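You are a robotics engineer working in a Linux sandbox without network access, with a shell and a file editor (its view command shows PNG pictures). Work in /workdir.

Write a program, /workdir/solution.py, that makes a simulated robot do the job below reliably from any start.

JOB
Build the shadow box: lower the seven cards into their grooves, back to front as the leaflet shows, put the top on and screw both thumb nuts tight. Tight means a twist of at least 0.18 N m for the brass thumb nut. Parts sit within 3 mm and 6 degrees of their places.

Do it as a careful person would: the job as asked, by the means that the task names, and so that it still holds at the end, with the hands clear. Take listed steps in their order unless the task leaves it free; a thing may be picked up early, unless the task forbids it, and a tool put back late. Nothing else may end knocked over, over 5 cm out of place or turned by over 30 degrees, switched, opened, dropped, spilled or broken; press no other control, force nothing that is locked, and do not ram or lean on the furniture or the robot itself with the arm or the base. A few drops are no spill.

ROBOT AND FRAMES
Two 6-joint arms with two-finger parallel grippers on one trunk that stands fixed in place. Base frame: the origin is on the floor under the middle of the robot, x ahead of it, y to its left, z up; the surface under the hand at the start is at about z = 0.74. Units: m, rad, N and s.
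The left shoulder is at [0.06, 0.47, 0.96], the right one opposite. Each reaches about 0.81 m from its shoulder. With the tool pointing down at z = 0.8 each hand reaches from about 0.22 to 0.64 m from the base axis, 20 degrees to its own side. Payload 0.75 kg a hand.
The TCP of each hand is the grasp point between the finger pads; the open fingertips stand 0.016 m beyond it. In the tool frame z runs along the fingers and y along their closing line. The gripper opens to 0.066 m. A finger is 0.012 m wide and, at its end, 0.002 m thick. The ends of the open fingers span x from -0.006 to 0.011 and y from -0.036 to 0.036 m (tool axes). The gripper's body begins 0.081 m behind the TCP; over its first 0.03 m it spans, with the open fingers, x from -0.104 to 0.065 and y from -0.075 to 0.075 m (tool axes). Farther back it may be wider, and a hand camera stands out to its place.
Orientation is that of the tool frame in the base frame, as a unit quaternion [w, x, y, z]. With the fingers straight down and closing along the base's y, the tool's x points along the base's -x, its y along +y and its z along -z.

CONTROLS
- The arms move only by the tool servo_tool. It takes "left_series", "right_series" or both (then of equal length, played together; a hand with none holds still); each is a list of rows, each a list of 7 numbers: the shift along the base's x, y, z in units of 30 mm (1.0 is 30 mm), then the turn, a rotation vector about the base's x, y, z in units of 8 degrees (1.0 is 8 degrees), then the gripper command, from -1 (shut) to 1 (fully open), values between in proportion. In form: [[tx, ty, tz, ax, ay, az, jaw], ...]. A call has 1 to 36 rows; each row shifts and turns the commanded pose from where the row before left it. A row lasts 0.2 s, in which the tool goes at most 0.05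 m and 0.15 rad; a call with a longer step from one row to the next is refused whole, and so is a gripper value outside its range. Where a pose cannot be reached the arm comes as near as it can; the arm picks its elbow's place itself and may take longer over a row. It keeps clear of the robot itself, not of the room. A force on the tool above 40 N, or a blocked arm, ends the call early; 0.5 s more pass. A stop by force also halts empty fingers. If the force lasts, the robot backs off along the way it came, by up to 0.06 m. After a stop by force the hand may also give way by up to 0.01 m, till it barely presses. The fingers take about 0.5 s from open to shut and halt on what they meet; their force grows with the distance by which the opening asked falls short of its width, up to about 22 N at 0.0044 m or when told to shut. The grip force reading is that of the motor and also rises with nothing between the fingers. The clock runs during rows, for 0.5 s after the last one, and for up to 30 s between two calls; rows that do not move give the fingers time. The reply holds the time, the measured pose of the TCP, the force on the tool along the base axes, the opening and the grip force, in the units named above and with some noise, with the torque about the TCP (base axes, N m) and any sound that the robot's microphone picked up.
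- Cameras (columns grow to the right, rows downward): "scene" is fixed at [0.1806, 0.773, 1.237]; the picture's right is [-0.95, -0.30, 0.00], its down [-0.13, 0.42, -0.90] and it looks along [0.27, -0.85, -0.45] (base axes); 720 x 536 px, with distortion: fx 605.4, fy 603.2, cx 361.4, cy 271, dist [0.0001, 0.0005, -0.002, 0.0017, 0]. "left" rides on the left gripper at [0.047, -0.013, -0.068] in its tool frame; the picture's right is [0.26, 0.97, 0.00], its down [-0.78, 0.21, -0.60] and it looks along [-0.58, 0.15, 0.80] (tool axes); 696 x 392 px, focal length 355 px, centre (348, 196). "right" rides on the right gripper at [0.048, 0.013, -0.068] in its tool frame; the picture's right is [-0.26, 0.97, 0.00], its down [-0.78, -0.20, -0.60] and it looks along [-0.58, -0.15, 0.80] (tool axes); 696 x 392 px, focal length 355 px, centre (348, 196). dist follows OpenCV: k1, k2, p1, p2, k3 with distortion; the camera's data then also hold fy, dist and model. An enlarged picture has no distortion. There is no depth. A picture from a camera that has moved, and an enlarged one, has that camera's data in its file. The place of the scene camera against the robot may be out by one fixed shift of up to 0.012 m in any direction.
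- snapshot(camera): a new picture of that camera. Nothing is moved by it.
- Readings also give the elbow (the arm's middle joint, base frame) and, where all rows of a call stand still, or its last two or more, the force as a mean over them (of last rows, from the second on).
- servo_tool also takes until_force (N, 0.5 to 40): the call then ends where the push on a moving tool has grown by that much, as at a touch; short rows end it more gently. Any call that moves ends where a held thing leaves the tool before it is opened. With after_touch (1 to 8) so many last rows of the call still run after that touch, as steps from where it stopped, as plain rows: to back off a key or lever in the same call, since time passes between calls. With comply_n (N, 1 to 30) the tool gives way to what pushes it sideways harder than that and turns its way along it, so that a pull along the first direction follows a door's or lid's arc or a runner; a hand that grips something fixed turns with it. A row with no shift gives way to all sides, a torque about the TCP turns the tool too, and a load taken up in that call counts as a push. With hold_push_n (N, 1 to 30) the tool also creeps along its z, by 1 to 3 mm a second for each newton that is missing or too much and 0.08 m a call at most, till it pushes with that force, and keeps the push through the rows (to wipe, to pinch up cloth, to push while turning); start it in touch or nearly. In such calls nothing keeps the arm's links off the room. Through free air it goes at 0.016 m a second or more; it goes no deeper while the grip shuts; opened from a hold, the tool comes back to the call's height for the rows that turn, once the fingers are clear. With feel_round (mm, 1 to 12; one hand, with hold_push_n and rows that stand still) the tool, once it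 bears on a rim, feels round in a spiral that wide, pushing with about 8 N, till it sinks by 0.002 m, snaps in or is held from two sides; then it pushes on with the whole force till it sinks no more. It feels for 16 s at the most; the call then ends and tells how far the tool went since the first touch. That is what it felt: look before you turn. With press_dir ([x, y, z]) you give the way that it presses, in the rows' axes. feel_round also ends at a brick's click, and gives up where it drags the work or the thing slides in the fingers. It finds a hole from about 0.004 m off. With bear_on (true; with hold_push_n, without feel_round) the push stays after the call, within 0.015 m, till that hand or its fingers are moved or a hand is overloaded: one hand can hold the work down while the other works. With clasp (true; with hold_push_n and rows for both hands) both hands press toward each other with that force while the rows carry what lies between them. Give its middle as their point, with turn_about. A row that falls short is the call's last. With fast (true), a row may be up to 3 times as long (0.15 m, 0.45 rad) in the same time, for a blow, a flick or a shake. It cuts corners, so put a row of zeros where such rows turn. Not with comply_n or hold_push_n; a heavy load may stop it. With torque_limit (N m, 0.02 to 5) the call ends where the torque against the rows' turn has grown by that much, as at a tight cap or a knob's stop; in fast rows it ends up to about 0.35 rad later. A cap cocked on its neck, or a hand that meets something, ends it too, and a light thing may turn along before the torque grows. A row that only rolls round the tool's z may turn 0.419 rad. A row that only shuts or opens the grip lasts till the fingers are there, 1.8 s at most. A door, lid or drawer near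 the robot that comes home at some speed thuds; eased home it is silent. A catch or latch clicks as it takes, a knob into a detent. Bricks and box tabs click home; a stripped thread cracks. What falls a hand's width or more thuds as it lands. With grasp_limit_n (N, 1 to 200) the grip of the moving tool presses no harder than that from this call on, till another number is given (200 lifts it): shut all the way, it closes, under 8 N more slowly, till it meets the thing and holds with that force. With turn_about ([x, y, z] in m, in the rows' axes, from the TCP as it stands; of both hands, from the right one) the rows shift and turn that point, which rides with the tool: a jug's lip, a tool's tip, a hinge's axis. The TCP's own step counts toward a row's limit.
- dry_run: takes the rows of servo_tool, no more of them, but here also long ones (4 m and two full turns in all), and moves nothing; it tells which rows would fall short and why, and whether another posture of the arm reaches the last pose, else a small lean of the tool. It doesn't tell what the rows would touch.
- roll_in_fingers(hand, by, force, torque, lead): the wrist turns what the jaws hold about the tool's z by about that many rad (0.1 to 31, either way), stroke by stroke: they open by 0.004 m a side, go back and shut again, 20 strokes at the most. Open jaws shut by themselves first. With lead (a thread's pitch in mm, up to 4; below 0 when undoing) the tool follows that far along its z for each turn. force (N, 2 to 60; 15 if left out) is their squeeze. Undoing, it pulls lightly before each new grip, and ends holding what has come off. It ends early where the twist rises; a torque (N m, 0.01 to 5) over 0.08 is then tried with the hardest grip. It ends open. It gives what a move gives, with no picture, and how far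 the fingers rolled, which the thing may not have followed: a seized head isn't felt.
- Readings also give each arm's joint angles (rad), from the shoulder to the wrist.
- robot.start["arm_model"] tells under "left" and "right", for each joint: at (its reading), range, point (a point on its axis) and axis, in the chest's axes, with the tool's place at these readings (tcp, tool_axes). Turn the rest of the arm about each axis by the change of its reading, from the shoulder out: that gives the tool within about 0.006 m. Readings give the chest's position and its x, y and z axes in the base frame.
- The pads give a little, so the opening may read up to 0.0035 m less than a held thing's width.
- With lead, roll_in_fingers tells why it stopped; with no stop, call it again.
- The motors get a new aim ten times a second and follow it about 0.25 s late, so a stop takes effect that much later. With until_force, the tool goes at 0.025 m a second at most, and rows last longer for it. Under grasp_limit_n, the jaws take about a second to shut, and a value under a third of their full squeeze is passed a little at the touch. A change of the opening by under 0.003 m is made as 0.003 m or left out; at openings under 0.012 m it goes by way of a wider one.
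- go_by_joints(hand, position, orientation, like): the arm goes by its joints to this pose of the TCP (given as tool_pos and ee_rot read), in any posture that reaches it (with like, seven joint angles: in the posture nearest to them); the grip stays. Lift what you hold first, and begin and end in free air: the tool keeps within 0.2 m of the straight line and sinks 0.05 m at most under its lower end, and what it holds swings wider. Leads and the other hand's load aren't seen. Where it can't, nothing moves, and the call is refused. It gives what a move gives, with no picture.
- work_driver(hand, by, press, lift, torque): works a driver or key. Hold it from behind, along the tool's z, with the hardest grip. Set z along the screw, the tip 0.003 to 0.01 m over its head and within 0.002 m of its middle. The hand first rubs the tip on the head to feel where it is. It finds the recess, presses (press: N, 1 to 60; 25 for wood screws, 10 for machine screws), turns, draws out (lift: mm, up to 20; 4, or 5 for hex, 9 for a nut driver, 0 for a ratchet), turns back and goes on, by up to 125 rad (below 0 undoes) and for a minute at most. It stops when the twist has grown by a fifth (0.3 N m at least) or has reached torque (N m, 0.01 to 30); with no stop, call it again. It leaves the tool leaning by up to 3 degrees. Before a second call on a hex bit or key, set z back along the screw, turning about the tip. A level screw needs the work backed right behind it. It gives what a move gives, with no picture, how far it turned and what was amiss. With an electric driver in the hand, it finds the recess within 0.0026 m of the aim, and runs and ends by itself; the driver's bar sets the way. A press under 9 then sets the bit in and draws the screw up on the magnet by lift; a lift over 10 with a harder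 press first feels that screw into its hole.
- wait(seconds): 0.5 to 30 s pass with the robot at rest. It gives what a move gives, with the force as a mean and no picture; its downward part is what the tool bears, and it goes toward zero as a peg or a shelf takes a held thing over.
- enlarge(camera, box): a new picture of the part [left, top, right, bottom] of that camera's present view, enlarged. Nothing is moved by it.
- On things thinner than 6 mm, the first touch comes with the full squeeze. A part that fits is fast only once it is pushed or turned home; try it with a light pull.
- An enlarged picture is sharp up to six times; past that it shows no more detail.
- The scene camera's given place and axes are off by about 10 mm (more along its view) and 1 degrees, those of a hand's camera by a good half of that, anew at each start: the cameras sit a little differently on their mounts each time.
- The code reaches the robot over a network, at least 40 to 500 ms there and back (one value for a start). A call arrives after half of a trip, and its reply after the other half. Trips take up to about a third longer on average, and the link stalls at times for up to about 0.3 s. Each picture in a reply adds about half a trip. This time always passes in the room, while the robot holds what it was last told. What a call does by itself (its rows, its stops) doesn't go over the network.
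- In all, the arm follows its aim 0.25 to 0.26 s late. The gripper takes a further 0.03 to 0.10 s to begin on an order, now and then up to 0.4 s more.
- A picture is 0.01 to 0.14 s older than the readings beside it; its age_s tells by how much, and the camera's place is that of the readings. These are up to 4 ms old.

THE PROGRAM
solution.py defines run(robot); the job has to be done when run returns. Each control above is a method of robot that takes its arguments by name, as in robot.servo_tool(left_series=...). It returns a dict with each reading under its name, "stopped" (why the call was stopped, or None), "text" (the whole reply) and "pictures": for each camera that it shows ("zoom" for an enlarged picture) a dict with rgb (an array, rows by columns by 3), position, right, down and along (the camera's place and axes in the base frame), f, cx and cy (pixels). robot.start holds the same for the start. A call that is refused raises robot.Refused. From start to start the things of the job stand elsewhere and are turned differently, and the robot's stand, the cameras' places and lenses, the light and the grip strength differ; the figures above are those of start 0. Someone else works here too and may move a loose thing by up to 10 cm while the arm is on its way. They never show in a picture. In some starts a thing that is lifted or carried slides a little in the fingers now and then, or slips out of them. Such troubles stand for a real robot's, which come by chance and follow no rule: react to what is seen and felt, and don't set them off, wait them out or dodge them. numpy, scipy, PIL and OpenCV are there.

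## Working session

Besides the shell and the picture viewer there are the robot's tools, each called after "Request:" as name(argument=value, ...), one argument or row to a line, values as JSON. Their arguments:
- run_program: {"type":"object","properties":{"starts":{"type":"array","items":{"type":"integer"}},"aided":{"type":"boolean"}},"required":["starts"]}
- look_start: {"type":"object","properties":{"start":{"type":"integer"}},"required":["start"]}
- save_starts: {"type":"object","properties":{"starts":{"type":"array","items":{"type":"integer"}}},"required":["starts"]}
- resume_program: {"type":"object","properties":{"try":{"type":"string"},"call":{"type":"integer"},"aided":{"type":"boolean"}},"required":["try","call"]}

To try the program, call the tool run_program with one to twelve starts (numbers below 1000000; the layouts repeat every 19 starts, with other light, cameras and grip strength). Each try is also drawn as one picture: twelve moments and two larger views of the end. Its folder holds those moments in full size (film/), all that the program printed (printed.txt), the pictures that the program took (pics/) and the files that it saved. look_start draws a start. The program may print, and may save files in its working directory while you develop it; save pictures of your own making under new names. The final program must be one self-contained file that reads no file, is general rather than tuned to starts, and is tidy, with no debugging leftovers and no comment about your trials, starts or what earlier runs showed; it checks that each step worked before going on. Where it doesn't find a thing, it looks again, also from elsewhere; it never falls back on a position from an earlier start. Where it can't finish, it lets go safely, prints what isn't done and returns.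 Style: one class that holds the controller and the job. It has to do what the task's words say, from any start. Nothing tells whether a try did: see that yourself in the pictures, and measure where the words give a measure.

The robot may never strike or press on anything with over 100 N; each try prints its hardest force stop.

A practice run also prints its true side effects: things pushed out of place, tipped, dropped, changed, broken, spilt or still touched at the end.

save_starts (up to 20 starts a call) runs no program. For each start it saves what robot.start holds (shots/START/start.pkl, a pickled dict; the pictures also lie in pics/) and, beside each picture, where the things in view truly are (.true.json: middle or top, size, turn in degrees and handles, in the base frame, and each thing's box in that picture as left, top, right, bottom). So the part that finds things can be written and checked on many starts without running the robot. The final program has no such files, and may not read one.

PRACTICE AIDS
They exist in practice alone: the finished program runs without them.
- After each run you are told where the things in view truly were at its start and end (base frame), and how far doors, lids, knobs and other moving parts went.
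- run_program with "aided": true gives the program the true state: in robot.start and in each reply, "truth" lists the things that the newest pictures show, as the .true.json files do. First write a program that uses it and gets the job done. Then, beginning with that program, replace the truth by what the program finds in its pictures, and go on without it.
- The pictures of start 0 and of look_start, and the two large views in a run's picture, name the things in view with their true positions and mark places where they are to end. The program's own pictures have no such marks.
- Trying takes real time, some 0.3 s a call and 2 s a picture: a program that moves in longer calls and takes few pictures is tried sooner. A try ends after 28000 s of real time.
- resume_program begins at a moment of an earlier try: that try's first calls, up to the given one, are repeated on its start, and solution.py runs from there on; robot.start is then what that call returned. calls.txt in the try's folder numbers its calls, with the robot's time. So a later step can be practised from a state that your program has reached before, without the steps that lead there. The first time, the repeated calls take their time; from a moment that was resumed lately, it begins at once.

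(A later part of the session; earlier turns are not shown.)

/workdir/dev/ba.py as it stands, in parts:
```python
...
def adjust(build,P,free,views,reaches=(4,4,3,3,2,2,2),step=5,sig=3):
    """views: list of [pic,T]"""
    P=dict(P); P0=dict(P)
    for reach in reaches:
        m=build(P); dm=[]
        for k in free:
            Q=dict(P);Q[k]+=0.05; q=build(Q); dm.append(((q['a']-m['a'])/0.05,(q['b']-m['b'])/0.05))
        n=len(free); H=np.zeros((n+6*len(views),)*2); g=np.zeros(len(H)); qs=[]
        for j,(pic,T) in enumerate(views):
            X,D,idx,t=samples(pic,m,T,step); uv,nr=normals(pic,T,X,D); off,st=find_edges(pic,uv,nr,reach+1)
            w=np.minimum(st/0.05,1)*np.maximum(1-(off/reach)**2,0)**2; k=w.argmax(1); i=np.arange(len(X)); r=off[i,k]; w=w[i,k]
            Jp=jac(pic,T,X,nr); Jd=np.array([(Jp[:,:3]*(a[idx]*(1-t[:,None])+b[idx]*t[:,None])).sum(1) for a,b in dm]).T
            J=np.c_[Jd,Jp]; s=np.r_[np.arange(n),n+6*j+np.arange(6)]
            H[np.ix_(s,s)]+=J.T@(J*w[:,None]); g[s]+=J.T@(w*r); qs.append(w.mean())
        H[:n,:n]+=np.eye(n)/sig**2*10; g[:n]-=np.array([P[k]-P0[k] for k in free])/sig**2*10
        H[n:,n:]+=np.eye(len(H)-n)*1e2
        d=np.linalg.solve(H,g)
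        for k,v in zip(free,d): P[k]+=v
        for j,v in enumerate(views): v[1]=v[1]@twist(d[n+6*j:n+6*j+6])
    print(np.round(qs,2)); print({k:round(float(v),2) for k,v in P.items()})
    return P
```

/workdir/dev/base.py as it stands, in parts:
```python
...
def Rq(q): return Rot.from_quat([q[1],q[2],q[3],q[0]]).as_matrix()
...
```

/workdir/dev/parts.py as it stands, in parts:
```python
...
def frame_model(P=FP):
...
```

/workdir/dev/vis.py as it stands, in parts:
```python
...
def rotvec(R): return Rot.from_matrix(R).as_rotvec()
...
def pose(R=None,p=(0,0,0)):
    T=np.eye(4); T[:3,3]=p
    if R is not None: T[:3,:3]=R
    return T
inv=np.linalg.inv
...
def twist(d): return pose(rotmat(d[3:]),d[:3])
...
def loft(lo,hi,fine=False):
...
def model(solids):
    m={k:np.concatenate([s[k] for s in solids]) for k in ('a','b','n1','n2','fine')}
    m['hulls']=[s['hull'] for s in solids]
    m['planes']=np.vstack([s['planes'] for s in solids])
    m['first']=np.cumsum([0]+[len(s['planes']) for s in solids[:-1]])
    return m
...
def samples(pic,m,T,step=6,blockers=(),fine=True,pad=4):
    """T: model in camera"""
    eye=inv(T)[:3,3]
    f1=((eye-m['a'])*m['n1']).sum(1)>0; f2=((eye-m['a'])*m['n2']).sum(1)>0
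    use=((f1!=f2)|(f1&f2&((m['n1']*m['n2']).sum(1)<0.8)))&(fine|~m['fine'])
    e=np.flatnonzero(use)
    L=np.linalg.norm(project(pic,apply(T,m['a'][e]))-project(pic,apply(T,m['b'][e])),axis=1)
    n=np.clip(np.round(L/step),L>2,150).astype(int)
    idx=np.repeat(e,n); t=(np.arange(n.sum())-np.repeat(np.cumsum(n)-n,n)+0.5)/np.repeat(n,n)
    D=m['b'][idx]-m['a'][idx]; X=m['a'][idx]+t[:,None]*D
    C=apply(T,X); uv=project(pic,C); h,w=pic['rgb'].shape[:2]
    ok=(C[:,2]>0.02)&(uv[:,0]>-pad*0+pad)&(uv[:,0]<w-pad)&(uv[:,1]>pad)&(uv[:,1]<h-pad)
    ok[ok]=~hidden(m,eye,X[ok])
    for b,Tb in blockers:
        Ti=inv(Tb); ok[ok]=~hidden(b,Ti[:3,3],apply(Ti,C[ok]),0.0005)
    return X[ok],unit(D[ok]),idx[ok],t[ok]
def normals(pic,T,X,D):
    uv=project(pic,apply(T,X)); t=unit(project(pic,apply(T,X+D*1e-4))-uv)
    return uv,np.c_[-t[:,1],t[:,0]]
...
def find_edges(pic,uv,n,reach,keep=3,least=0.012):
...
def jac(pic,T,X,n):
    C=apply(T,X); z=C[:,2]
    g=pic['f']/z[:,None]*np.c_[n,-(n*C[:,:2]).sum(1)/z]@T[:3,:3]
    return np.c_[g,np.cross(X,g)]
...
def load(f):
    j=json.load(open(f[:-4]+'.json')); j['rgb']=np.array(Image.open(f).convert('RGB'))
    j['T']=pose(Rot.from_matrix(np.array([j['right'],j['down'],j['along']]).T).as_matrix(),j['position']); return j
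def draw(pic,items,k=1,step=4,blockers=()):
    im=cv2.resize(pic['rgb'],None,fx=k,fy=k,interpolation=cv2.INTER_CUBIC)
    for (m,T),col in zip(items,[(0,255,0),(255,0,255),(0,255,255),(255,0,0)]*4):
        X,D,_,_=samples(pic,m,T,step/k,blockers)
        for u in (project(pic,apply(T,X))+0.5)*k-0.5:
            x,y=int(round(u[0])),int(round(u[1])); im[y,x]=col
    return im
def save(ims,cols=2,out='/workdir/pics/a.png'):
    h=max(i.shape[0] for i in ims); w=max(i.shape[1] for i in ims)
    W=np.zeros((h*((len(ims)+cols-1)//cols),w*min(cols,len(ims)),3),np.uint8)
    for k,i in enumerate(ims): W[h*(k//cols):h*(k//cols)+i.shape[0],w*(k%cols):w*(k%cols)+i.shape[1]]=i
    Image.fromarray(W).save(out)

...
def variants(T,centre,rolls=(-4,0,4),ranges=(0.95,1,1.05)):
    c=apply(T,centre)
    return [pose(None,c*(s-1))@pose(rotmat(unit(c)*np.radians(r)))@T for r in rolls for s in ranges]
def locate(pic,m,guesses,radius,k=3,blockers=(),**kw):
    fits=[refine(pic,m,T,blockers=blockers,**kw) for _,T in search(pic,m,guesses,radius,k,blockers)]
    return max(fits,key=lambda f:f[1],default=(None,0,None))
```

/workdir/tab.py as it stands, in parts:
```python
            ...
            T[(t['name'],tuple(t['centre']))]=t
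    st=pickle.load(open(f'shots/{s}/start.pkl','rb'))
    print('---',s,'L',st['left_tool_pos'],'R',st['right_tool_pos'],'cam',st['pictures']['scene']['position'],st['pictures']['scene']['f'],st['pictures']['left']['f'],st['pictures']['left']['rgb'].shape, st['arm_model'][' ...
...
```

Request:
run_program(
  starts=[7,6,18],
  aided=true,
)

```text
start 7: the program ran to its end; ended at 69 s after 73 calls; force stops 0; side effects: none; picture: runs/008_start7/film.png
truly, at the start (base frame, m): black tree card middle [0.41, -0.18, 0.787], turned -90.0 degrees; green meadow card middle [0.405, 0.195, 0.787], turned -90.0 degrees; teal pine wood card middle [0.53, -0.18, 0.787], turned -90.0 degrees; blue hill card middle [0.465, 0.195, 0.787], turned -90.0 degrees; purple mountain card middle [0.47, -0.18, 0.787], turned -90.0 degrees; pink cloud card middle [0.345, 0.195, 0.787], turned -90.0 degrees; yellow sun card middle [0.525, 0.195, 0.787], turned -90.0 degrees; oak top with a knob middle [0.379, 0.382, 0.765], turned 44.0 degrees; brass thumb nut middle [0.505, -0.3, 0.751], turned 90.0 degrees; brass thumb nut middle [0.435, -0.3, 0.751], turned 90.0 degrees; grooved oak frame middle [0.45, 0.01, 0.802], turned -90.0 degrees; shadow box project tray middle [0.43, 0.01, 0.75], turned -90.0 degrees
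truly, at the end (base frame, m): black tree card middle [0.41, -0.18, 0.787], turned -90.0 degrees; green meadow card middle [0.405, 0.195, 0.787], turned -90.0 degrees; teal pine wood card middle [0.53, -0.18, 0.787], turned -90.0 degrees; blue hill card middle [0.465, 0.195, 0.787], turned -90.0 degrees; purple mountain card middle [0.47, -0.18, 0.787], turned -90.0 degrees; pink cloud card middle [0.345, 0.195, 0.787], turned -90.0 degrees; yellow sun card middle [0.525, 0.195, 0.787], turned -90.0 degrees; oak top with a knob middle [0.379, 0.382, 0.765], turned 44.0 degrees; brass thumb nut middle [0.505, -0.3, 0.751], turned 90.0 degrees; brass thumb nut middle [0.435, -0.3, 0.751], turned 90.0 degrees; grooved oak frame middle [0.45, 0.01, 0.802], turned -90.0 degrees; shadow box project tray middle [0.43, 0.01, 0.75], turned -90.0 degrees
left err mm [ 1.3 -2.3  2.8] deg [-0.2  0.8  0. ] None F [9.4, -4.0, 2.8] t 3.4 []
right err mm [ 0.   1.7 -0.8] deg [-0.2  0.8 -0.1] None F [9.3, 4.4, 2.2] t 2.6 []
left err mm [-2.9  4.2 -2.8] deg [ 2.5  0.2 -0. ] None F [-11.7, 12.4, -3.9] t 6.1 []
left err mm [ 0.5 -3.3  0.8] deg [ 0.1 -0.1  0.1] None F [0.1, -1.1, 2.9] t 1.2 []
left err mm [ 4.3 -4.5 19. ] deg [-1.5  3.7 -0.6] None F [10.8, -4.7, 2.2] t 5.5 []
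right err mm [ 0.6 -3.8 -3.6] deg [-2.1  0.   0.3] None F [-14.9, -12.9, -5.2] t 4.9 []
right err mm [ 1.2  1.8 -4.4] deg [-0.6  0.2 -0.5] None F [7.0, 7.5, 4.6] t 2.5 []
right err mm [ 3.6  2.  22.1] deg [1.7 3.7 0.8] None F [9.0, 4.3, 1.9] t 5.1 []

start 6: the program ran to its end; ended at 59 s after 73 calls; force stops 0; side effects: none; picture: runs/008_start6/film.png
truly, at the start (base frame, m): black tree card middle [0.36, -0.18, 0.787], turned -90.0 degrees; green meadow card middle [0.355, 0.195, 0.787], turned -90.0 degrees; teal pine wood card middle [0.48, -0.18, 0.787], turned -90.0 degrees; blue hill card middle [0.415, 0.195, 0.787], turned -90.0 degrees; purple mountain card middle [0.42, -0.18, 0.787], turned -90.0 degrees; pink cloud card middle [0.295, 0.195, 0.787], turned -90.0 degrees; yellow sun card middle [0.475, 0.195, 0.787], turned -90.0 degrees; oak top with a knob middle [0.431, 0.401, 0.767], turned 107.0 degrees; brass thumb nut middle [0.455, -0.3, 0.751], turned 90.0 degrees; brass thumb nut middle [0.385, -0.3, 0.751], turned 90.0 degrees; grooved oak frame middle [0.399, 0.01, 0.802], turned -90.0 degrees; shadow box project tray middle [0.38, 0.01, 0.75], turned -90.0 degrees; shadow box leaflet middle [0.708, 0.051, 0.873], turned -95.0 degrees
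truly, at the end (base frame, m): black tree card middle [0.36, -0.18, 0.787], turned -90.0 degrees; green meadow card middle [0.355, 0.195, 0.787], turned -90.0 degrees; teal pine wood card middle [0.48, -0.18, 0.787], turned -90.0 degrees; blue hill card middle [0.415, 0.195, 0.787], turned -90.0 degrees; purple mountain card middle [0.42, -0.18, 0.787], turned -90.0 degrees; pink cloud card middle [0.295, 0.195, 0.787], turned -90.0 degrees; yellow sun card middle [0.475, 0.195, 0.787], turned -90.0 degrees; oak top with a knob middle [0.431, 0.401, 0.767], turned 107.0 degrees; brass thumb nut middle [0.455, -0.3, 0.751], turned 90.0 degrees; brass thumb nut middle [0.385, -0.3, 0.751], turned 90.0 degrees; grooved oak frame middle [0.399, 0.01, 0.802], turned -90.0 degrees; shadow box project tray middle [0.38, 0.01, 0.75], turned -90.0 degrees
left err mm [ 0.2 -1.3  1.4] deg [0.  0.9 0. ] None F [9.9, -3.9, 2.8] t 3.5 []
right err mm [-0.2  0.3 -2.5] deg [-0.2  1.   0. ] None F [8.6, 3.6, 3.0] t 2.9 []
left err mm [-2.1  4.4  1.5] deg [ 2.6  0.2 -0.3] None F [-10.3, 11.3, -3.1] t 5.1 []
left err mm [ 1.4 -4.2  3.3] deg [-0.1 -0.4  0.1] None F [3.2, -3.8, 5.5] t 2.2 []
left err mm [ 5.7 -5.  15.1] deg [-1.3  3.7 -0.6] None F [10.3, -4.6, 2.1] t 4.6 []
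right err mm [-2.6 -2.5  0.7] deg [-2.3  0.5  0. ] None F [-10.0, -11.2, -3.9] t 5.9 []
right err mm [ 1.6  3.4 -2.4] deg [-0.4 -0.5  0. ] None F [4.9, 5.5, 3.9] t 1.2 []
right err mm [ 2.6  1.1 18.2] deg [1.5 3.8 0.8] None F [9.2, 5.4, 2.0] t 4.6 []

start 18: the program ran to its end; ended at 52 s after 73 calls; force stops 0; side effects: none; picture: runs/008_start18/film.png
truly, at the start (base frame, m): black tree card middle [0.36, -0.18, 0.787], turned -90.0 degrees; green meadow card middle [0.355, 0.195, 0.787], turned -90.0 degrees; teal pine wood card middle [0.48, -0.18, 0.787], turned -90.0 degrees; blue hill card middle [0.415, 0.195, 0.787], turned -90.0 degrees; purple mountain card middle [0.42, -0.18, 0.787], turned -90.0 degrees; pink cloud card middle [0.295, 0.195, 0.787], turned -90.0 degrees; yellow sun card middle [0.475, 0.195, 0.787], turned -90.0 degrees; oak top with a knob middle [0.465, 0.379, 0.767], turned 130.0 degrees; brass thumb nut middle [0.455, -0.3, 0.751], turned 90.0 degrees; brass thumb nut middle [0.385, -0.3, 0.751], turned 90.0 degrees; grooved oak frame middle [0.399, 0.01, 0.802], turned -90.0 degrees; shadow box project tray middle [0.38, 0.01, 0.75], turned -90.0 degrees; shadow box leaflet middle [0.674, 0.031, 0.873], turned -92.0 degrees
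truly, at the end (base frame, m): black tree card middle [0.36, -0.18, 0.787], turned -90.0 degrees; green meadow card middle [0.355, 0.195, 0.787], turned -90.0 degrees; teal pine wood card middle [0.48, -0.18, 0.787], turned -90.0 degrees; blue hill card middle [0.415, 0.195, 0.787], turned -90.0 degrees; purple mountain card middle [0.42, -0.18, 0.787], turned -90.0 degrees; pink cloud card middle [0.295, 0.195, 0.787], turned -90.0 degrees; yellow sun card middle [0.475, 0.195, 0.787], turned -90.0 degrees; oak top with a knob middle [0.465, 0.379, 0.767], turned 130.0 degrees; brass thumb nut middle [0.455, -0.3, 0.751], turned 90.0 degrees; brass thumb nut middle [0.385, -0.3, 0.751], turned 90.0 degrees; grooved oak frame middle [0.399, 0.01, 0.802], turned -90.0 degrees; shadow box project tray middle [0.38, 0.01, 0.75], turned -90.0 degrees
left err mm [ 1.1 -3.3  1.2] deg [-0.5  0.7  0. ] None F [8.9, -3.8, 3.1] t 3.9 []
right err mm [1.6 0.5 1. ] deg [-0.3  0.8  0. ] None F [10.8, 3.6, 2.9] t 2.2 []
left err mm [-1.8  3.4  1.9] deg [2.3 0.3 0. ] None F [-9.0, 10.4, -2.9] t 4.8 []
left err mm [ 1.2 -3.4  0. ] deg [ 0.2 -0.5  0.7] None F [3.2, -3.6, 3.4] t 2.2 []
left err mm [ 1.4 -5.2 16.3] deg [-1.4  3.7 -0.8] None F [8.1, -4.6, 1.1] t 4.8 []
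right err mm [-0.6 -3.7 -2.2] deg [-2.7  0.2  0. ] None F [-10.6, -11.6, -4.1] t 6.0 []
right err mm [ 0.7  4.  -5.5] deg [-0.3  0.2 -0.5] None F [6.0, 7.6, 3.6] t 1.2 []
right err mm [ 3.8  2.2 16.9] deg [1.6 3.8 0.7] None F [9.8, 4.1, 1.7] t 4.4 []
```

Request:
save_starts(
  starts=[19,20,21,22,23,24,25,26,27,28,29,30,31,32,33,34,35,36,37,38],
)

```text
shots/19: start.pkl, pics/000_scene.true.json, pics/000_right.true.json, pics/000_left.true.json
shots/20: start.pkl, pics/000_scene.true.json, pics/000_right.true.json, pics/000_left.true.json
shots/21: start.pkl, pics/000_scene.true.json, pics/000_right.true.json, pics/000_left.true.json
shots/22: start.pkl, pics/000_scene.true.json, pics/000_right.true.json, pics/000_left.true.json
shots/23: start.pkl, pics/000_scene.true.json, pics/000_right.true.json, pics/000_left.true.json
shots/24: start.pkl, pics/000_scene.true.json, pics/000_right.true.json, pics/000_left.true.json
shots/25: start.pkl, pics/000_scene.true.json, pics/000_right.true.json, pics/000_left.true.json
shots/26: start.pkl, pics/000_scene.true.json, pics/000_right.true.json, pics/000_left.true.json
shots/27: start.pkl, pics/000_scene.true.json, pics/000_right.true.json, pics/000_left.true.json
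shots/28: start.pkl, pics/000_scene.true.json, pics/000_right.true.json, pics/000_left.true.json
shots/29: start.pkl, pics/000_scene.true.json, pics/000_right.true.json, pics/000_left.true.json
shots/30: start.pkl, pics/000_scene.true.json, pics/000_right.true.json, pics/000_left.true.json
shots/31: start.pkl, pics/000_scene.true.json, pics/000_right.true.json, pics/000_left.true.json
shots/32: start.pkl, pics/000_scene.true.json, pics/000_right.true.json, pics/000_left.true.json
shots/33: start.pkl, pics/000_scene.true.json, pics/000_right.true.json, pics/000_left.true.json
shots/34: start.pkl, pics/000_scene.true.json, pics/000_right.true.json, pics/000_left.true.json
shots/35: start.pkl, pics/000_scene.true.json, pics/000_right.true.json, pics/000_left.true.json
shots/36: start.pkl, pics/000_scene.true.json, pics/000_right.true.json, pics/000_left.true.json
shots/37: start.pkl, pics/000_scene.true.json, pics/000_right.true.json, pics/000_left.true.json
shots/38: start.pkl, pics/000_scene.true.json, pics/000_right.true.json, pics/000_left.true.json
```

```bash
cd /workdir; cat >> dev/vis.py <<'E'
def topic(p):
    p=dict(p); p['T']=pose(Rot.from_matrix(np.array([p['right'],p['down'],p['along']]).T).as_matrix(),p['position']); return p
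E
cat > t.py <<'E'
import sys,glob,time,pickle; sys.path.insert(0,'dev')
from parts import *
from base import Rq
m=frame_model()
for run,Fx in (('008_start7',0.4495),('008_start18',0.3995)):
    st,log=pickle.load(open(f'runs/{run}/log.pkl','rb')); F=pose(None,[Fx,0.01,0.745]); last=None
    for tag,h,p,r in log:
        if tag=='jaw': continue
        p=topic(p); T0=inv(p['T'])@F
        T,q,H=locate(p,m,variants(T0,[0,0,0.06]),60,3)
        Ct=F@inv(T); tool=pose(Rq(r[h+'_ee_rot']),r[h+'_tool_pos']); X=inv(tool)@p['T']; Tt=Ct@inv(X)
        print(h[0],tag.ljust(10),'%.2f'%q,'read',np.round(tool[:3,3]*1e3,1),'true-read',np.round((Tt-tool)[:3,3]*1e3,1),np.round(np.degrees(rotvec(Tt[:3,:3]@tool[:3,:3].T)),1),'sd',np.round(np.sqrt(np.diag(inv(H)))[:3]*1e3,2) if H is not None else '')
st,log=pickle.load(open(f'runs/008_start7/log.pkl','rb'))
save([l[2]['rgb'] for l in log[:10:2]]+[log[13][2]['rgb']],3)
print([l[3]['left_opening'] for l in log[:10:2]])
E
python3 t.py | sed 's/  */ /g'
```

```text
l up 0.73 read [ 450.5 26.7 1002.8] true-read [-2.1 0.5 -1.2] [-2.6 0. -0.8] sd [0.13 0.23 0.25]
l down 0.75 read [451.1 27.1 976.5] true-read [-1.9 1. -1.6] [-2.7 0. -0.6] sd [0.11 0.2 0.19]
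l down 0.76 read [452.2 27.1 958.5] true-read [-1.4 0.8 -2. ] [-2.5 0. -0.5] sd [0.09 0.18 0.17]
l down 0.77 read [452. 27.9 934.5] true-read [-1.2 1. -2.4] [-2.6 0. -0.3] sd [0.08 0.15 0.14]
l down 0.77 read [452. 28. 909.5] true-read [-0.7 1.2 -2.6] [-2.6 -0. -0.2] sd [0.07 0.12 0.12]
l up 0.78 read [448.7 30.4 913.4] true-read [-1.2 0.9 -2.4] [-2.6 0. -0.2] sd [0.07 0.13 0.13]
l up 0.76 read [449.2 30.2 929.4] true-read [-1.5 0.5 -2.2] [-2.6 0.1 -0.4] sd [0.08 0.15 0.16]
l up 0.76 read [451.2 28. 954.8] true-read [-1.7 0.6 -1.6] [-2.6 0.1 -0.6] sd [0.09 0.17 0.18]
l [3, 0, 0] 0.76 read [453.4 27.8 960.4] true-read [-1.7 0.9 -1.7] [-2.7 0.1 -0.6] sd [0.1 0.17 0.18]
l [-3, 0, 0] 0.76 read [453.7 27.7 960.9] true-read [-1.7 0.8 -1.7] [-2.6 0. -0.6] sd [0.1 0.17 0.18]
l [-3, 0, 0] 0.76 read [450.4 27.4 959.8] true-read [-1.7 1. -1.9] [-2.7 0.1 -0.6] sd [0.1 0.18 0.18]
l [0, 3, 0] 0.76 read [448.4 29.4 959.4] true-read [-1.6 0.8 -1.9] [-2.7 0.1 -0.5] sd [0.1 0.18 0.19]
l [0, -3, 0] 0.76 read [448.3 29.5 959.7] true-read [-1.6 0.8 -2. ] [-2.7 0.1 -0.5] sd [0.1 0.17 0.19]
r up 0.81 read [451.2 -8.2 997.6] true-read [ 1.1 7.4 -8.6] [-0.6 -4.6 2. ] sd [0.11 0.2 0.21]
r down 0.82 read [451.5 -7.4 973. ] true-read [ 0.8 7. -8.7] [-0.6 -4.7 2.2] sd [0.09 0.17 0.17]
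r down 0.82 read [451.5 -7.1 952.6] true-read [ 0.6 6.7 -9. ] [-0.6 -4.7 2.3] sd [0.08 0.15 0.14]
r down 0.83 read [451.1 -7.1 933.2] true-read [ 0.6 6.8 -9.3] [-0.7 -4.7 2.5] sd [0.07 0.13 0.12]
r down 0.83 read [450.1 -7.5 908.5] true-read [ 0.1 6.8 -9.3] [-0.7 -4.7 2.6] sd [0.06 0.1 0.1 ]
r up 0.83 read [447.9 -9.2 913.9] true-read [ 0.2 6.6 -9.7] [-0.7 -4.7 2.6] sd [0.06 0.11 0.11]
r up 0.83 read [447.9 -8.8 930.6] true-read [ 0.2 6.7 -9.5] [-0.6 -4.7 2.5] sd [0.07 0.14 0.13]
r up 0.82 read [448.9 -7.9 952.6] true-read [ 0.6 6.5 -9.5] [-0.5 -4.7 2.3] sd [0.08 0.15 0.15]
r [3, 0, 0] 0.82 read [450.5 -6.4 961.3] true-read [ 0.8 6.9 -9.1] [-0.6 -4.7 2.3] sd [0.09 0.16 0.16]
r [-3, 0, 0] 0.83 read [450.3 -6.8 961.3] true-read [ 0.6 7.1 -9.3] [-0.5 -4.6 2.3] sd [0.09 0.16 0.16]
r [-3, 0, 0] 0.81 read [447.7 -7.9 955.6] true-read [ 0.5 6.9 -9.2] [-0.6 -4.7 2.3] sd [0.09 0.16 0.16]
r [0, 3, 0] 0.82 read [446.2 -5.2 957.8] true-read [ 0.6 6.9 -9.1] [-0.5 -4.6 2.3] sd [0.09 0.16 0.15]
r [0, -3, 0] 0.81 read [445.4 -6. 955.8] true-read [ 0.3 6.7 -9.2] [-0.5 -4.6 2.3] sd [0.08 0.16 0.16]
l up 0.80 read [ 400.2 26.6 1002. ] true-read [-2.3 1.9 -9.9] [-0. -4. -2.7] sd [0.11 0.21 0.22]
l down 0.81 read [399.4 27.1 982. ] true-read [ -2.1 2.4 -10. ] [-0. -3.9 -2.8] sd [0.1 0.2 0.19]
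l down 0.83 read [399.3 27.3 957.8] true-read [ -2.4 2.3 -10. ] [ 0.1 -4. -2.9] sd [0.08 0.16 0.16]
l down 0.82 read [399.9 26.5 932.3] true-read [ -2.3 2.5 -10.5] [ 0.1 -4. -2.9] sd [0.07 0.14 0.14]
l down 0.82 read [399. 27. 908.8] true-read [ -2.4 2.9 -10.7] [ 0.1 -4. -3. ] sd [0.06 0.11 0.11]
l up 0.82 read [396.4 29.3 912.9] true-read [ -2.6 3.1 -11. ] [ 0.1 -4. -3. ] sd [0.06 0.11 0.12]
l up 0.83 read [396.3 28.8 929.6] true-read [ -2.6 2.7 -10.3] [-0.1 -3.9 -3. ] sd [0.07 0.13 0.16]
l up 0.82 read [397.8 27.5 953.9] true-read [ -2.6 2.8 -10.6] [-0.1 -3.9 -2.9] sd [0.08 0.16 0.17]
l [3, 0, 0] 0.82 read [401.2 27.2 959.1] true-read [ -2.3 2.5 -10.4] [-0. -3.9 -2.9] sd [0.09 0.17 0.17]
l [-3, 0, 0] 0.82 read [401.3 27.4 960. ] true-read [ -2.4 2.2 -10.4] [ 0.1 -3.9 -2.9] sd [0.09 0.16 0.17]
l [-3, 0, 0] 0.81 read [398.6 28. 958.6] true-read [ -2.4 2.4 -10.5] [-0. -3.9 -2.9] sd [0.09 0.17 0.18]
l [0, 3, 0] 0.82 read [397.3 29.5 959.7] true-read [ -2.5 2.4 -10.3] [-0. -3.9 -2.9] sd [0.09 0.17 0.18]
l [0, -3, 0] 0.82 read [397. 29.3 959.9] true-read [ -2.5 2.4 -10.3] [-0. -3.9 -2.9] sd [0.09 0.17 0.18]
r up 0.77 read [399.7 -6. 996.5] true-read [3.5 5.8 2.7] [-1.4 -1.5 -0.6] sd [0.12 0.21 0.25]
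r down 0.77 read [400. -5.8 978. ] true-read [3.4 5.4 2.9] [-1.4 -1.4 -0.4] sd [0.11 0.2 0.2 ]
r down 0.76 read [400.2 -6.3 956.9] true-read [3.2 5.2 2.7] [-1.4 -1.4 -0.3] sd [0.09 0.17 0.17]
r down 0.78 read [400. -5.7 932.6] true-read [2.8 5.3 2.3] [-1.4 -1.4 -0.1] sd [0.08 0.14 0.14]
r down 0.79 read [399.8 -5.9 906.4] true-read [2.6 5.4 1.9] [-1.4 -1.4 0. ] sd [0.07 0.11 0.11]
r up 0.79 read [397.6 -8. 911.3] true-read [2.7 5.4 1.7] [-1.4 -1.4 -0.1] sd [0.07 0.12 0.12]
r up 0.79 read [398.2 -8.2 926.9] true-read [3.2 5.5 1.7] [-1.4 -1.4 -0.2] sd [0.07 0.14 0.14]
r up 0.78 read [399. -7.5 951. ] true-read [3.4 5.5 1.6] [-1.4 -1.4 -0.3] sd [0.09 0.16 0.17]
r [3, 0, 0] 0.79 read [400.1 -6.8 955.3] true-read [3.3 5.4 2.2] [-1.4 -1.4 -0.3] sd [0.09 0.16 0.17]
r [-3, 0, 0] 0.79 read [400.3 -6.8 955.8] true-read [3.3 5.3 2.2] [-1.4 -1.4 -0.3] sd [0.09 0.16 0.17]
r [-3, 0, 0] 0.77 read [398. -6.6 957.3] true-read [3.6 5.6 2.1] [-1.4 -1.4 -0.3] sd [0.09 0.17 0.18]
r [0, 3, 0] 0.77 read [396.4 -5.6 957.2] true-read [3.4 5.4 2.2] [-1.4 -1.4 -0.3] sd [0.09 0.17 0.17]
r [0, -3, 0] 0.77 read [395.9 -6. 957.7] true-read [3.3 5.4 2. ] [-1.4 -1.4 -0.3] sd [0.09 0.17 0.18]
[0.066, 0.0499, 0.033, 0.0199, 0.0079]
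```

View /workdir/pics/a.png

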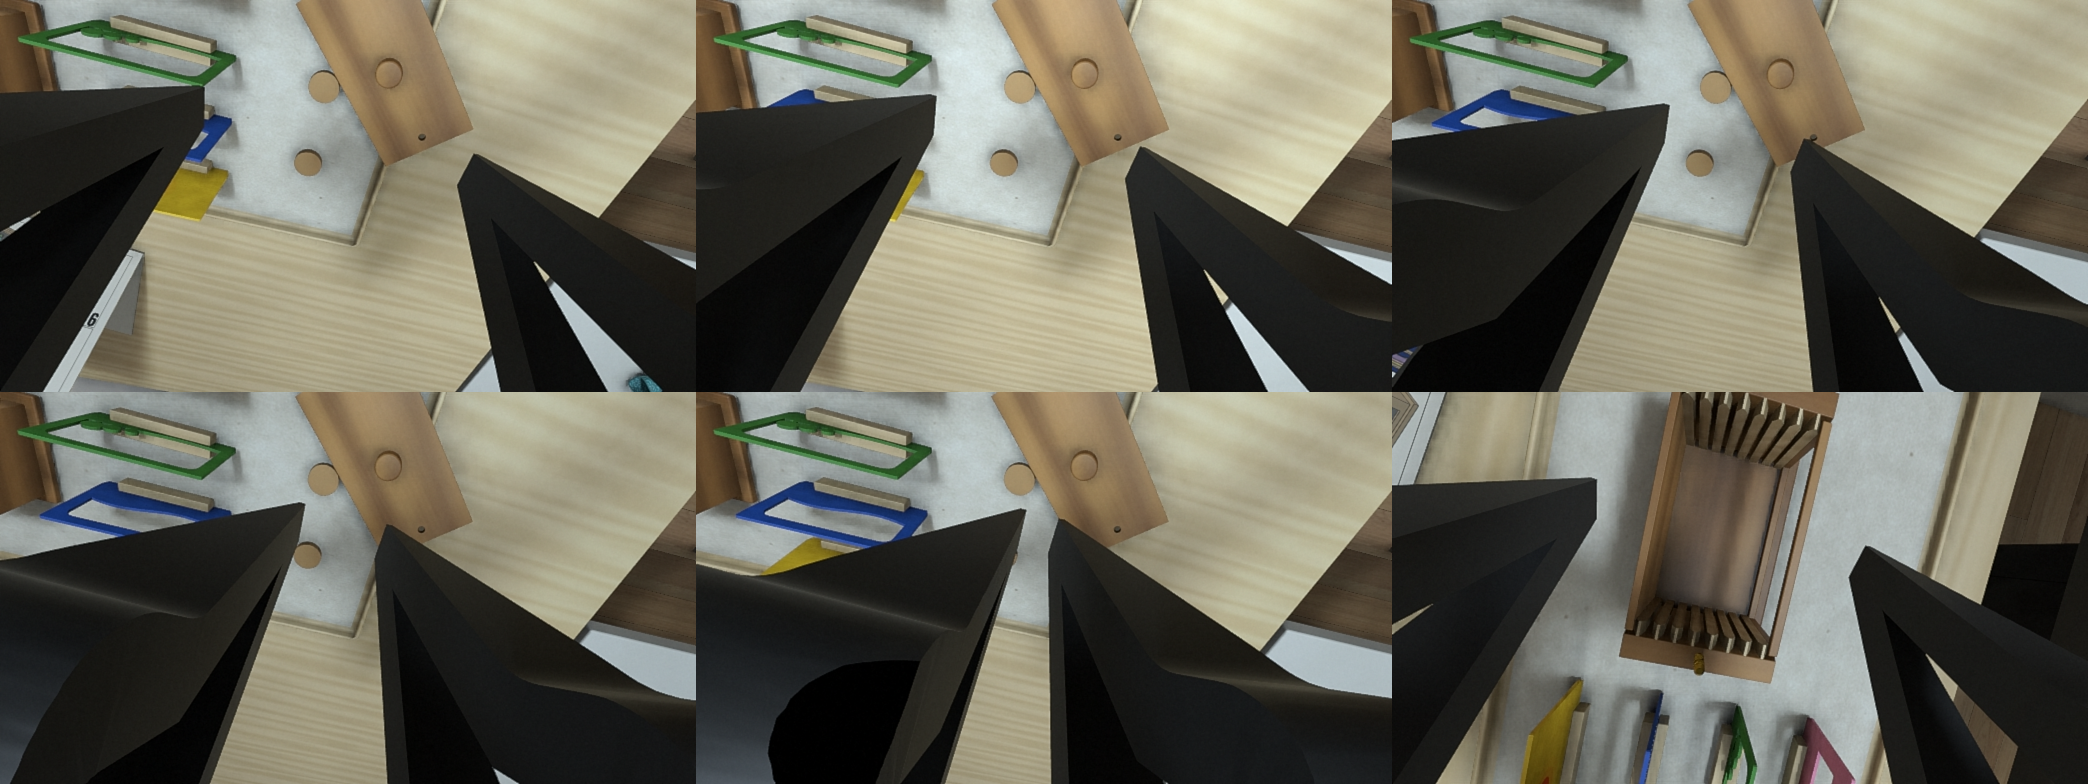

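```bash
cd /workdir; python3 - <<'E'
s=open('dev/vis.py').read()
s=s.replace("use=((f1!=f2)|(f1&f2&((m['n1']*m['n2']).sum(1)<0.8)))","use=((f1!=f2)|(f1&f2&m['crease']))")
s=s.replace("    m['hulls']=","    m['crease']=(m['n1']*m['n2']).sum(1)<0.8\n    m['hulls']=")
open('dev/vis.py','w').write(s)
s=open('dev/ba.py').read()
s=s.replace("m=build(P); dm=[]\n        for k in free:\n            Q=dict(P);Q[k]+=0.05; q=build(Q); dm.append(((q['a']-m['a'])/0.05,(q['b']-m['b'])/0.05))\n","pass\n")
open('dev/ba.py','w').write(s)
E
cat >> dev/parts.py <<'E'
GP=dict(xa=-6,xb=6,yt=2,xc=-17,xd=17,yb=16,y0=0,y1=0,zt=16)
def finger_model(opening,P=GP):
    g=type('P',(),P); S=[]; w=opening*500
    for s in (1,-1):
        f=loft([(g.xa,s*(w+g.y0),g.zt),(g.xb,s*(w+g.y0),g.zt),(g.xb,s*(w+g.yt),g.zt),(g.xa,s*(w+g.yt),g.zt)],
               [(g.xc,s*(w+g.y1),-20),(g.xd,s*(w+g.y1),-20),(g.xd,s*(w+g.yb),-20),(g.xc,s*(w+g.yb),-20)])
        for k in ('a','b','n1','n2','fine'): f[k]=f[k][:8]
        S.append(f)
    m=model(S); m['crease'][:]=False
    return m
def mount(h):
    s=1 if h=='left' else -1
    return pose(Rot.from_matrix(np.array([[s*.256,.9667,0],[-.776,s*.2056,-.596],[-.5766,s*.1528,.8027]]).T).as_matrix(),[.0474,-s*.01255,-.06655])
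E
cat > t.py <<'E'
import sys,glob,time,pickle; sys.path.insert(0,'dev')
from parts import *
from base import Rq
for run in ('008_start7',):
    st,log=pickle.load(open(f'runs/{run}/log.pkl','rb'))
    for h in ('left','right'):
        X=[inv(pose(Rq(r[h+'_ee_rot']),r[h+'_tool_pos']))@topic(p)['T'] for tag,hh,p,r in log if hh==h]
        print(np.round(np.mean(X,0),4)[:3].tolist(),np.round(np.std(X,0)[:3,3]*1e3,2))
ims=[]
for i in (0,4,8,1,5,9):
    tag,h,p,r=log[i]; p=topic(p); m=finger_model(r[h+'_opening']); T0=inv(mount(h))
    T,q,H=locate(p,m,variants(T0,[0,0,0],(0,),(0.92,0.96,1,1.04,1.08)),40,3,prior=(0.003,0.01),sched=((12,0),(8,0),(4,0)))
    print(q); ims.append(draw(p,[(m,T),(m,T0)],1,2))
save(ims,3)
E
python3 t.py
```

```text
[[0.2569, -0.7755, -0.5768, 0.0464], [0.9664, 0.2064, 0.1528, -0.0122], [0.0006, -0.5967, 0.8025, -0.0679]] [0.77 0.78 0.58]
[[-0.2547, -0.7762, -0.5768, 0.0472], [0.967, -0.2047, -0.1516, 0.0126], [-0.0004, -0.5964, 0.8027, -0.0665]] [0.45 0.14 0.51]
0.43571274252501185
0.35675556174409223
0.36195643571060554
0.24002240584675555
0.21941002537386342
0.27356137523739354
```

View /workdir/pics/a.png

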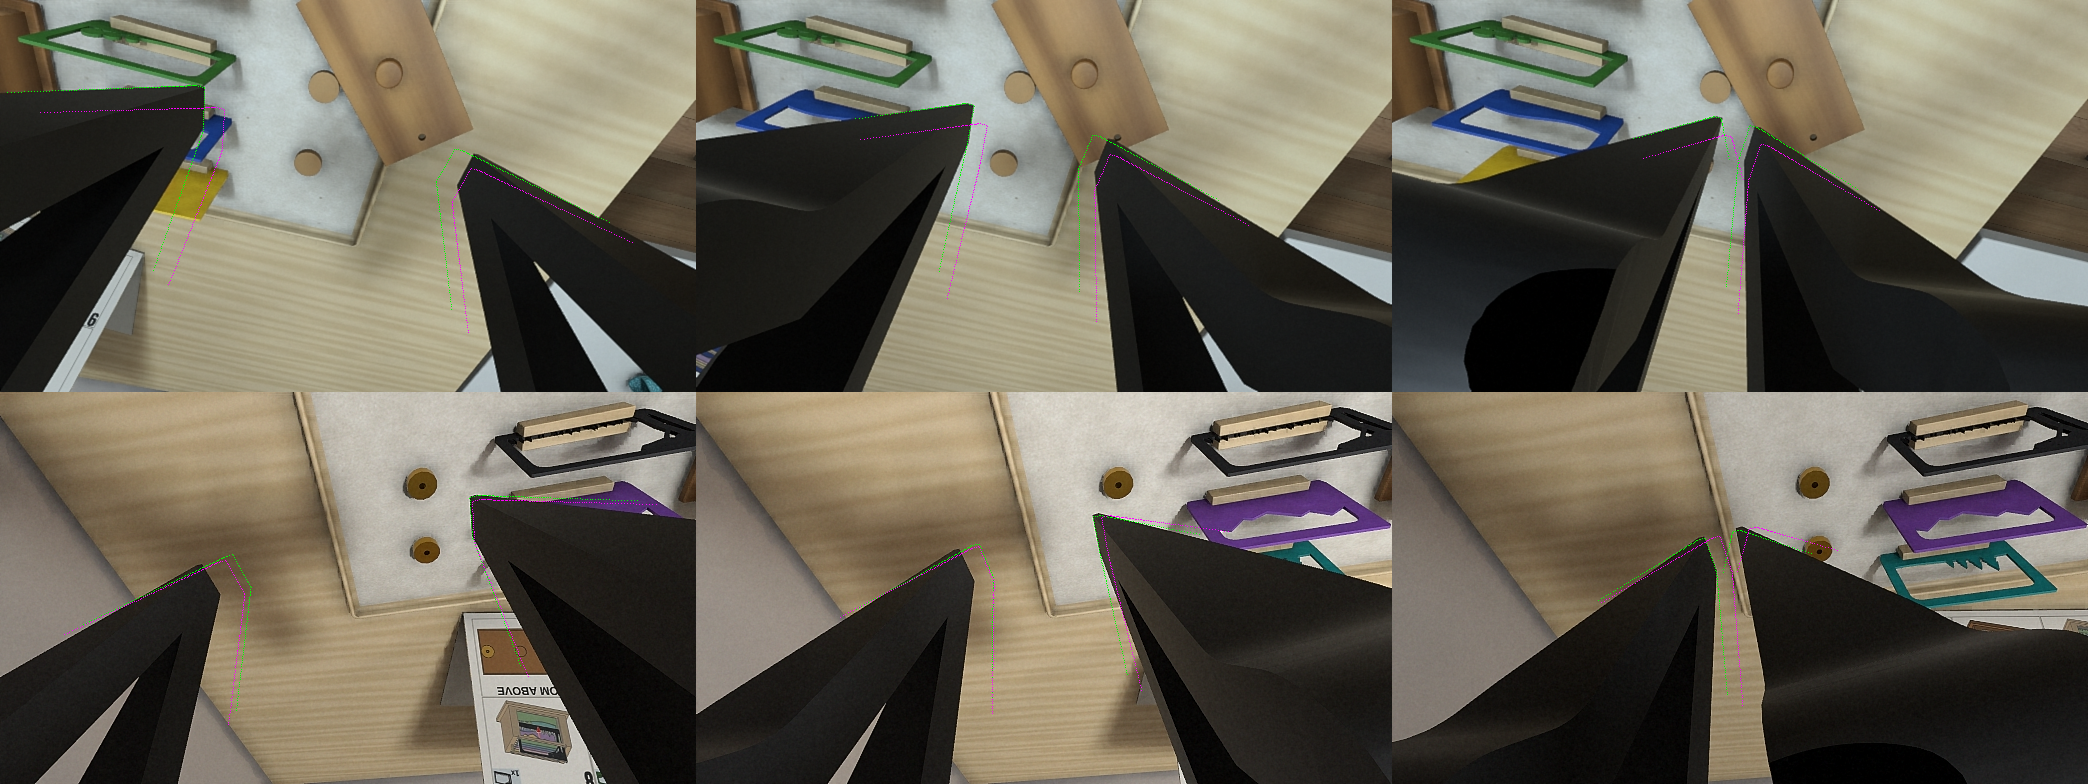

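```bash
cd /workdir; cat > t.py <<'E'
import sys,glob,time,pickle; sys.path.insert(0,'dev')
from parts import *
groups=[]
for run in ('008_start7','008_start6','008_start18'):
    st,log=pickle.load(open(f'runs/{run}/log.pkl','rb'))
    for h in ('left','right'):
        groups.append([h,[(topic(p),r[h+'_opening']) for tag,hh,p,r in log if hh==h and tag=='jaw'][:4],inv(mount(h))])
for s in range(39):
    st=pickle.load(open(f'shots/{s}/start.pkl','rb'))
    for h in ('left','right'): groups.append([h,[(topic(st['pictures'][h]),st[h+'_opening'])],inv(mount(h))])
for g in groups:
    for p,_ in g[1]:
        v=p['rgb'].max(2).astype(np.float32); p['tone']=cv2.GaussianBlur(np.clip(np.log(v+25),np.log(75),np.log(150)),(0,0),0.8)[...,None].repeat(3,2)
P=dict(GP,y0=1.5,y1=4,yt=3.5,yb=19); free=['xa','xb','yt','xc','xd','yb','y0','y1']; n=len(free)
for g in groups:
    p,o=g[1][0]; g[2]=locate(p,finger_model(o,P),variants(g[2],[0,0,0],(0,),(0.92,0.96,1,1.04,1.08)),40,3,prior=(0.003,0.005),sched=((12,0),(8,0),(4,0)))[0]
P0=dict(P)
for reach in (14,12,10,8,8,6,6,4,4,3,3,2,2,2):
    H=np.zeros((n+6*len(groups),)*2); b=np.zeros(len(H)); qs=[]
    for j,(h,views,T) in enumerate(groups):
        s=np.r_[np.arange(n),n+6*j+np.arange(6)]
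        for pic,o in views:
            m=finger_model(o,P); dm=[]
            for k in free:
                Q=dict(P);Q[k]+=0.05; q=finger_model(o,Q); dm.append(((q['a']-m['a'])/0.05,(q['b']-m['b'])/0.05))
            X,D,idx,t=samples(pic,m,T,5); uv,nr=normals(pic,T,X,D); off,st=find_edges(pic,uv,nr,reach+1)
            w=np.minimum(st/0.05,1)*np.maximum(1-(off/reach)**2,0)**2; k=w.argmax(1); i=np.arange(len(X)); r=off[i,k]; w=w[i,k]
            Jp=jac(pic,T,X,nr); Jd=np.array([(Jp[:,:3]*(a[idx]*(1-t[:,None])+c[idx]*t[:,None])).sum(1) for a,c in dm]).T
            J=np.c_[Jd,Jp]; qs.append(w.mean()); w=w/max(1,reach/2)**2
            H[np.ix_(s,s)]+=J.T@(J*w[:,None]); b[s]+=J.T@(w*r)
        E=mount(h)@T; e=np.r_[E[:3,3],rotvec(E[:3,:3])]; W=np.diag([0.003**-2]*3+[0.007**-2]*3); s=s[n:]
        H[np.ix_(s,s)]+=W; b[s]-=W@e
    H[:n,:n]+=np.eye(n)/25; d=np.linalg.solve(H,b)
    for k,v in zip(free,d): P[k]+=v
    for j,g in enumerate(groups): g[2]=g[2]@twist(d[n+6*j:n+6*j+6])
print(np.round(qs,2)); print({k:round(float(v),2) for k,v in P.items()})
for h in ('left','right'):
    E=[inv(mount(h))@inv(g[2]) for g in groups if g[0]==h]; e=np.array([np.r_[mount(h)[:3,:3]@x[:3,3]*1e3,np.degrees(mount(h)[:3,:3]@rotvec(x[:3,:3]))] for x in E])
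    print(h,e.mean(0).round(2),e.std(0).round(2),np.abs(e).max(0).round(1))
save([draw(groups[j][1][i][0],[(finger_model(groups[j][1][i][1],P),groups[j][2])],1,2) for j,i in((0,0),(0,3),(1,0),(1,3))],2)
E
python3 t.py
```

```text
Traceback (most recent call last):
  File "/workdir/t.py", line 16, in <module>
    p,o=g[1][0]; g[2]=locate(p,finger_model(o,P),variants(g[2],[0,0,0],(0,),(0.92,0.96,1,1.04,1.08)),40,3,prior=(0.003,0.005),sched=((12,0),(8,0),(4,0)))[0]
                      ~~~~~~^^^^^^^^^^^^^^^^^^^^^^^^^^^^^^^^^^^^^^^^^^^^^^^^^^^^^^^^^^^^^^^^^^^^^^^^^^^^^^^^^^^^^^^^^^^^^^^^^^^^^^^^^^^^^^^^^^^^^^^^^^^^^
  File "/workdir/dev/vis.py", line 156, in locate
    fits=[refine(pic,m,T,blockers=blockers,**kw) for _,T in search(pic,m,guesses,radius,k,blockers)]
                                                            ~~~~~~^^^^^^^^^^^^^^^^^^^^^^^^^^^^^^^^^
  File "/workdir/dev/vis.py", line 140, in search
    n=int(radius/k)+1; R=[np.pad(r,n+1) for r in responses(pic,k)]; found=[]
                                                 ~~~~~~~~~^^^^^^^
  File "/workdir/dev/vis.py", line 123, in responses
    gx,gy=[cv2.Sobel(img,cv2.CV_32F,*d,scale=1/8) for d in ((1,0),(0,1))]
           ~~~~~~~~~^^^^^^^^^^^^^^^^^^^^^^^^^^^^^
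cv2.error: OpenCV(4.12.0) /io/opencv/modules/imgproc/src/filter.simd.hpp:3096: error: (-213:The function/feature is not implemented) Unsupported combination of buffer format (=22), and destination format (=21) in function 'getLinearColumnFilter'
```

View /workdir/pics/a.png

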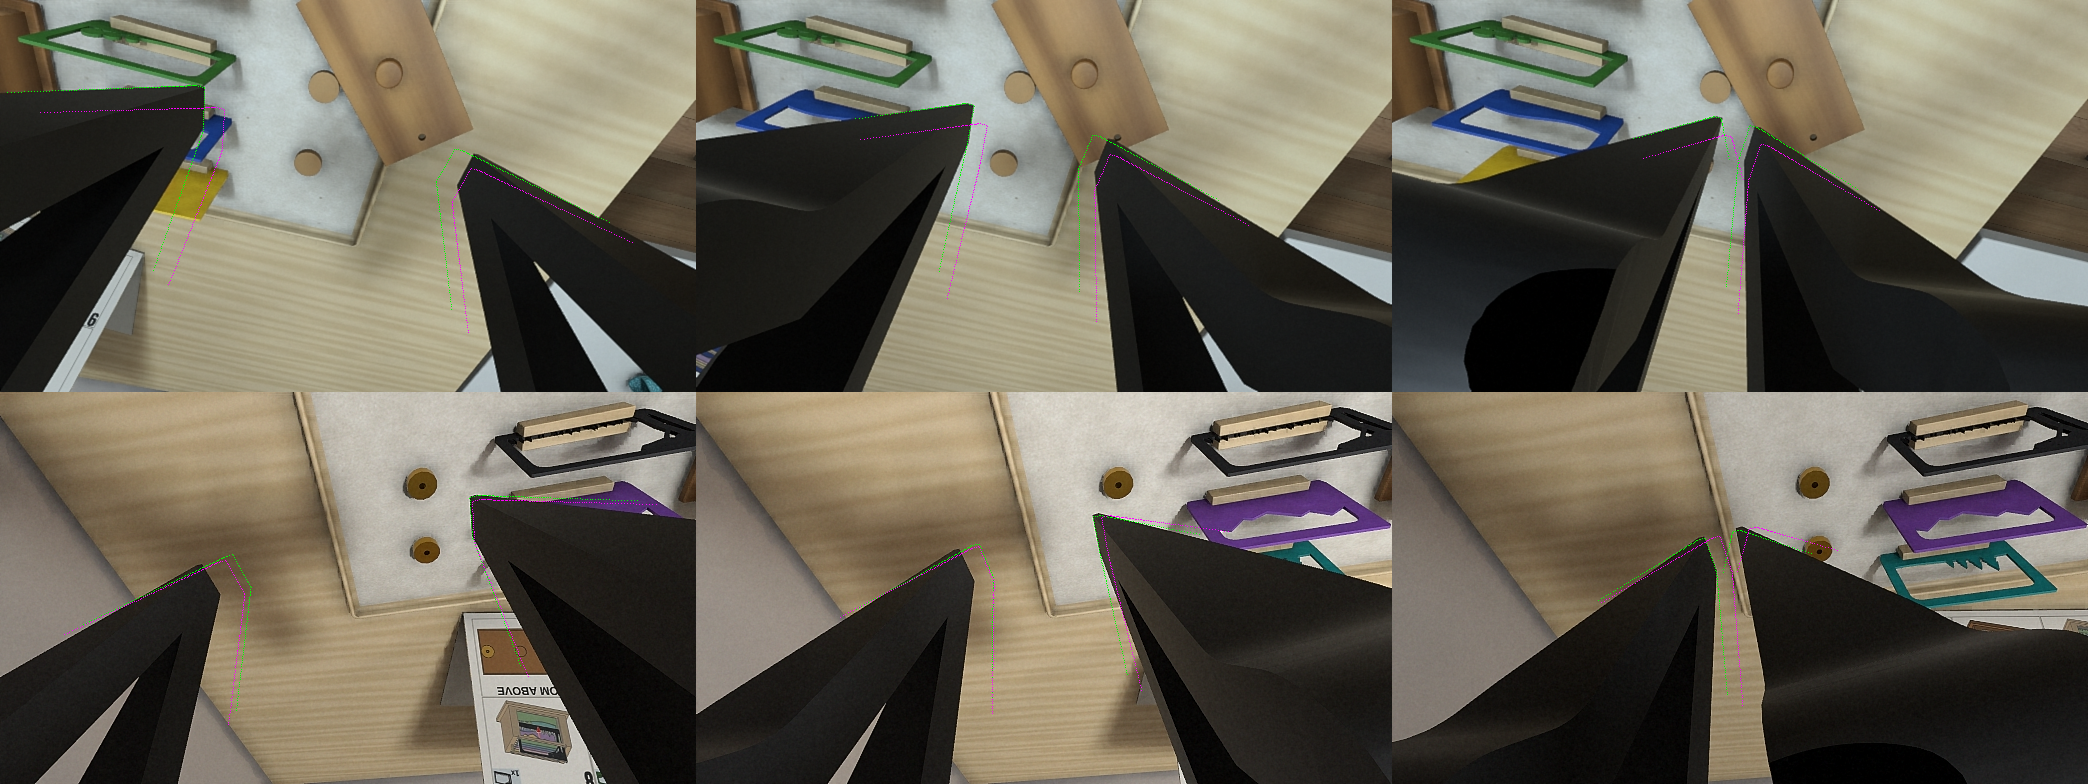

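```bash
cd /workdir; sed -i 's/np.clip(np.log(v+25),np.log(75),np.log(150))/np.log(np.clip(v+25,75,150))/' t.py; python3 t.py
```

```text
[0.93 0.95 0.97 0.95 0.97 0.98 0.99 0.98 0.98 0.98 0.97 0.98 0.97 0.97
 0.94 0.95 0.95 0.98 0.97 0.91 0.99 0.98 0.98 0.96 0.96 0.7  0.73 0.91
 0.96 0.96 0.96 0.95 0.97 0.94 0.97 0.97 0.99 0.96 0.94 0.98 0.96 0.98
 0.98 0.93 0.98 0.93 0.96 0.95 0.98 0.99 0.96 0.96 0.95 0.96 0.97 0.95
 0.98 0.97 0.89 0.98 0.67 0.99 0.94 0.97 0.96 0.97 0.97 0.98 0.93 0.96
 0.96 0.94 0.92 0.98 0.8  0.95 0.93 0.95 0.67 0.44 0.75 0.92 0.97 0.72
 0.96 0.96 0.97 0.93 0.93 0.97 0.99 0.94 0.98 0.98 0.97 0.97 0.9  0.98
 0.93 0.95 0.94 0.93]
{'xa': -1.07, 'xb': 8.83, 'yt': 1.53, 'xc': -13.82, 'xd': 15.93, 'yb': 17.68, 'y0': -0.05, 'y1': 3.46, 'zt': 16.0}
left [-0.67  0.3  -0.87 -0.15  0.08 -0.02] [4.83 3.3  5.12 0.4  0.28 0.39] [ 9.3  8.2 12.4  1.   0.7  1.1]
right [ 0.6   1.52 -2.13  0.06 -0.07  0.21] [4.5  3.31 4.86 0.31 0.28 0.29] [10.   7.6 13.1  0.7  0.6  0.7]
```

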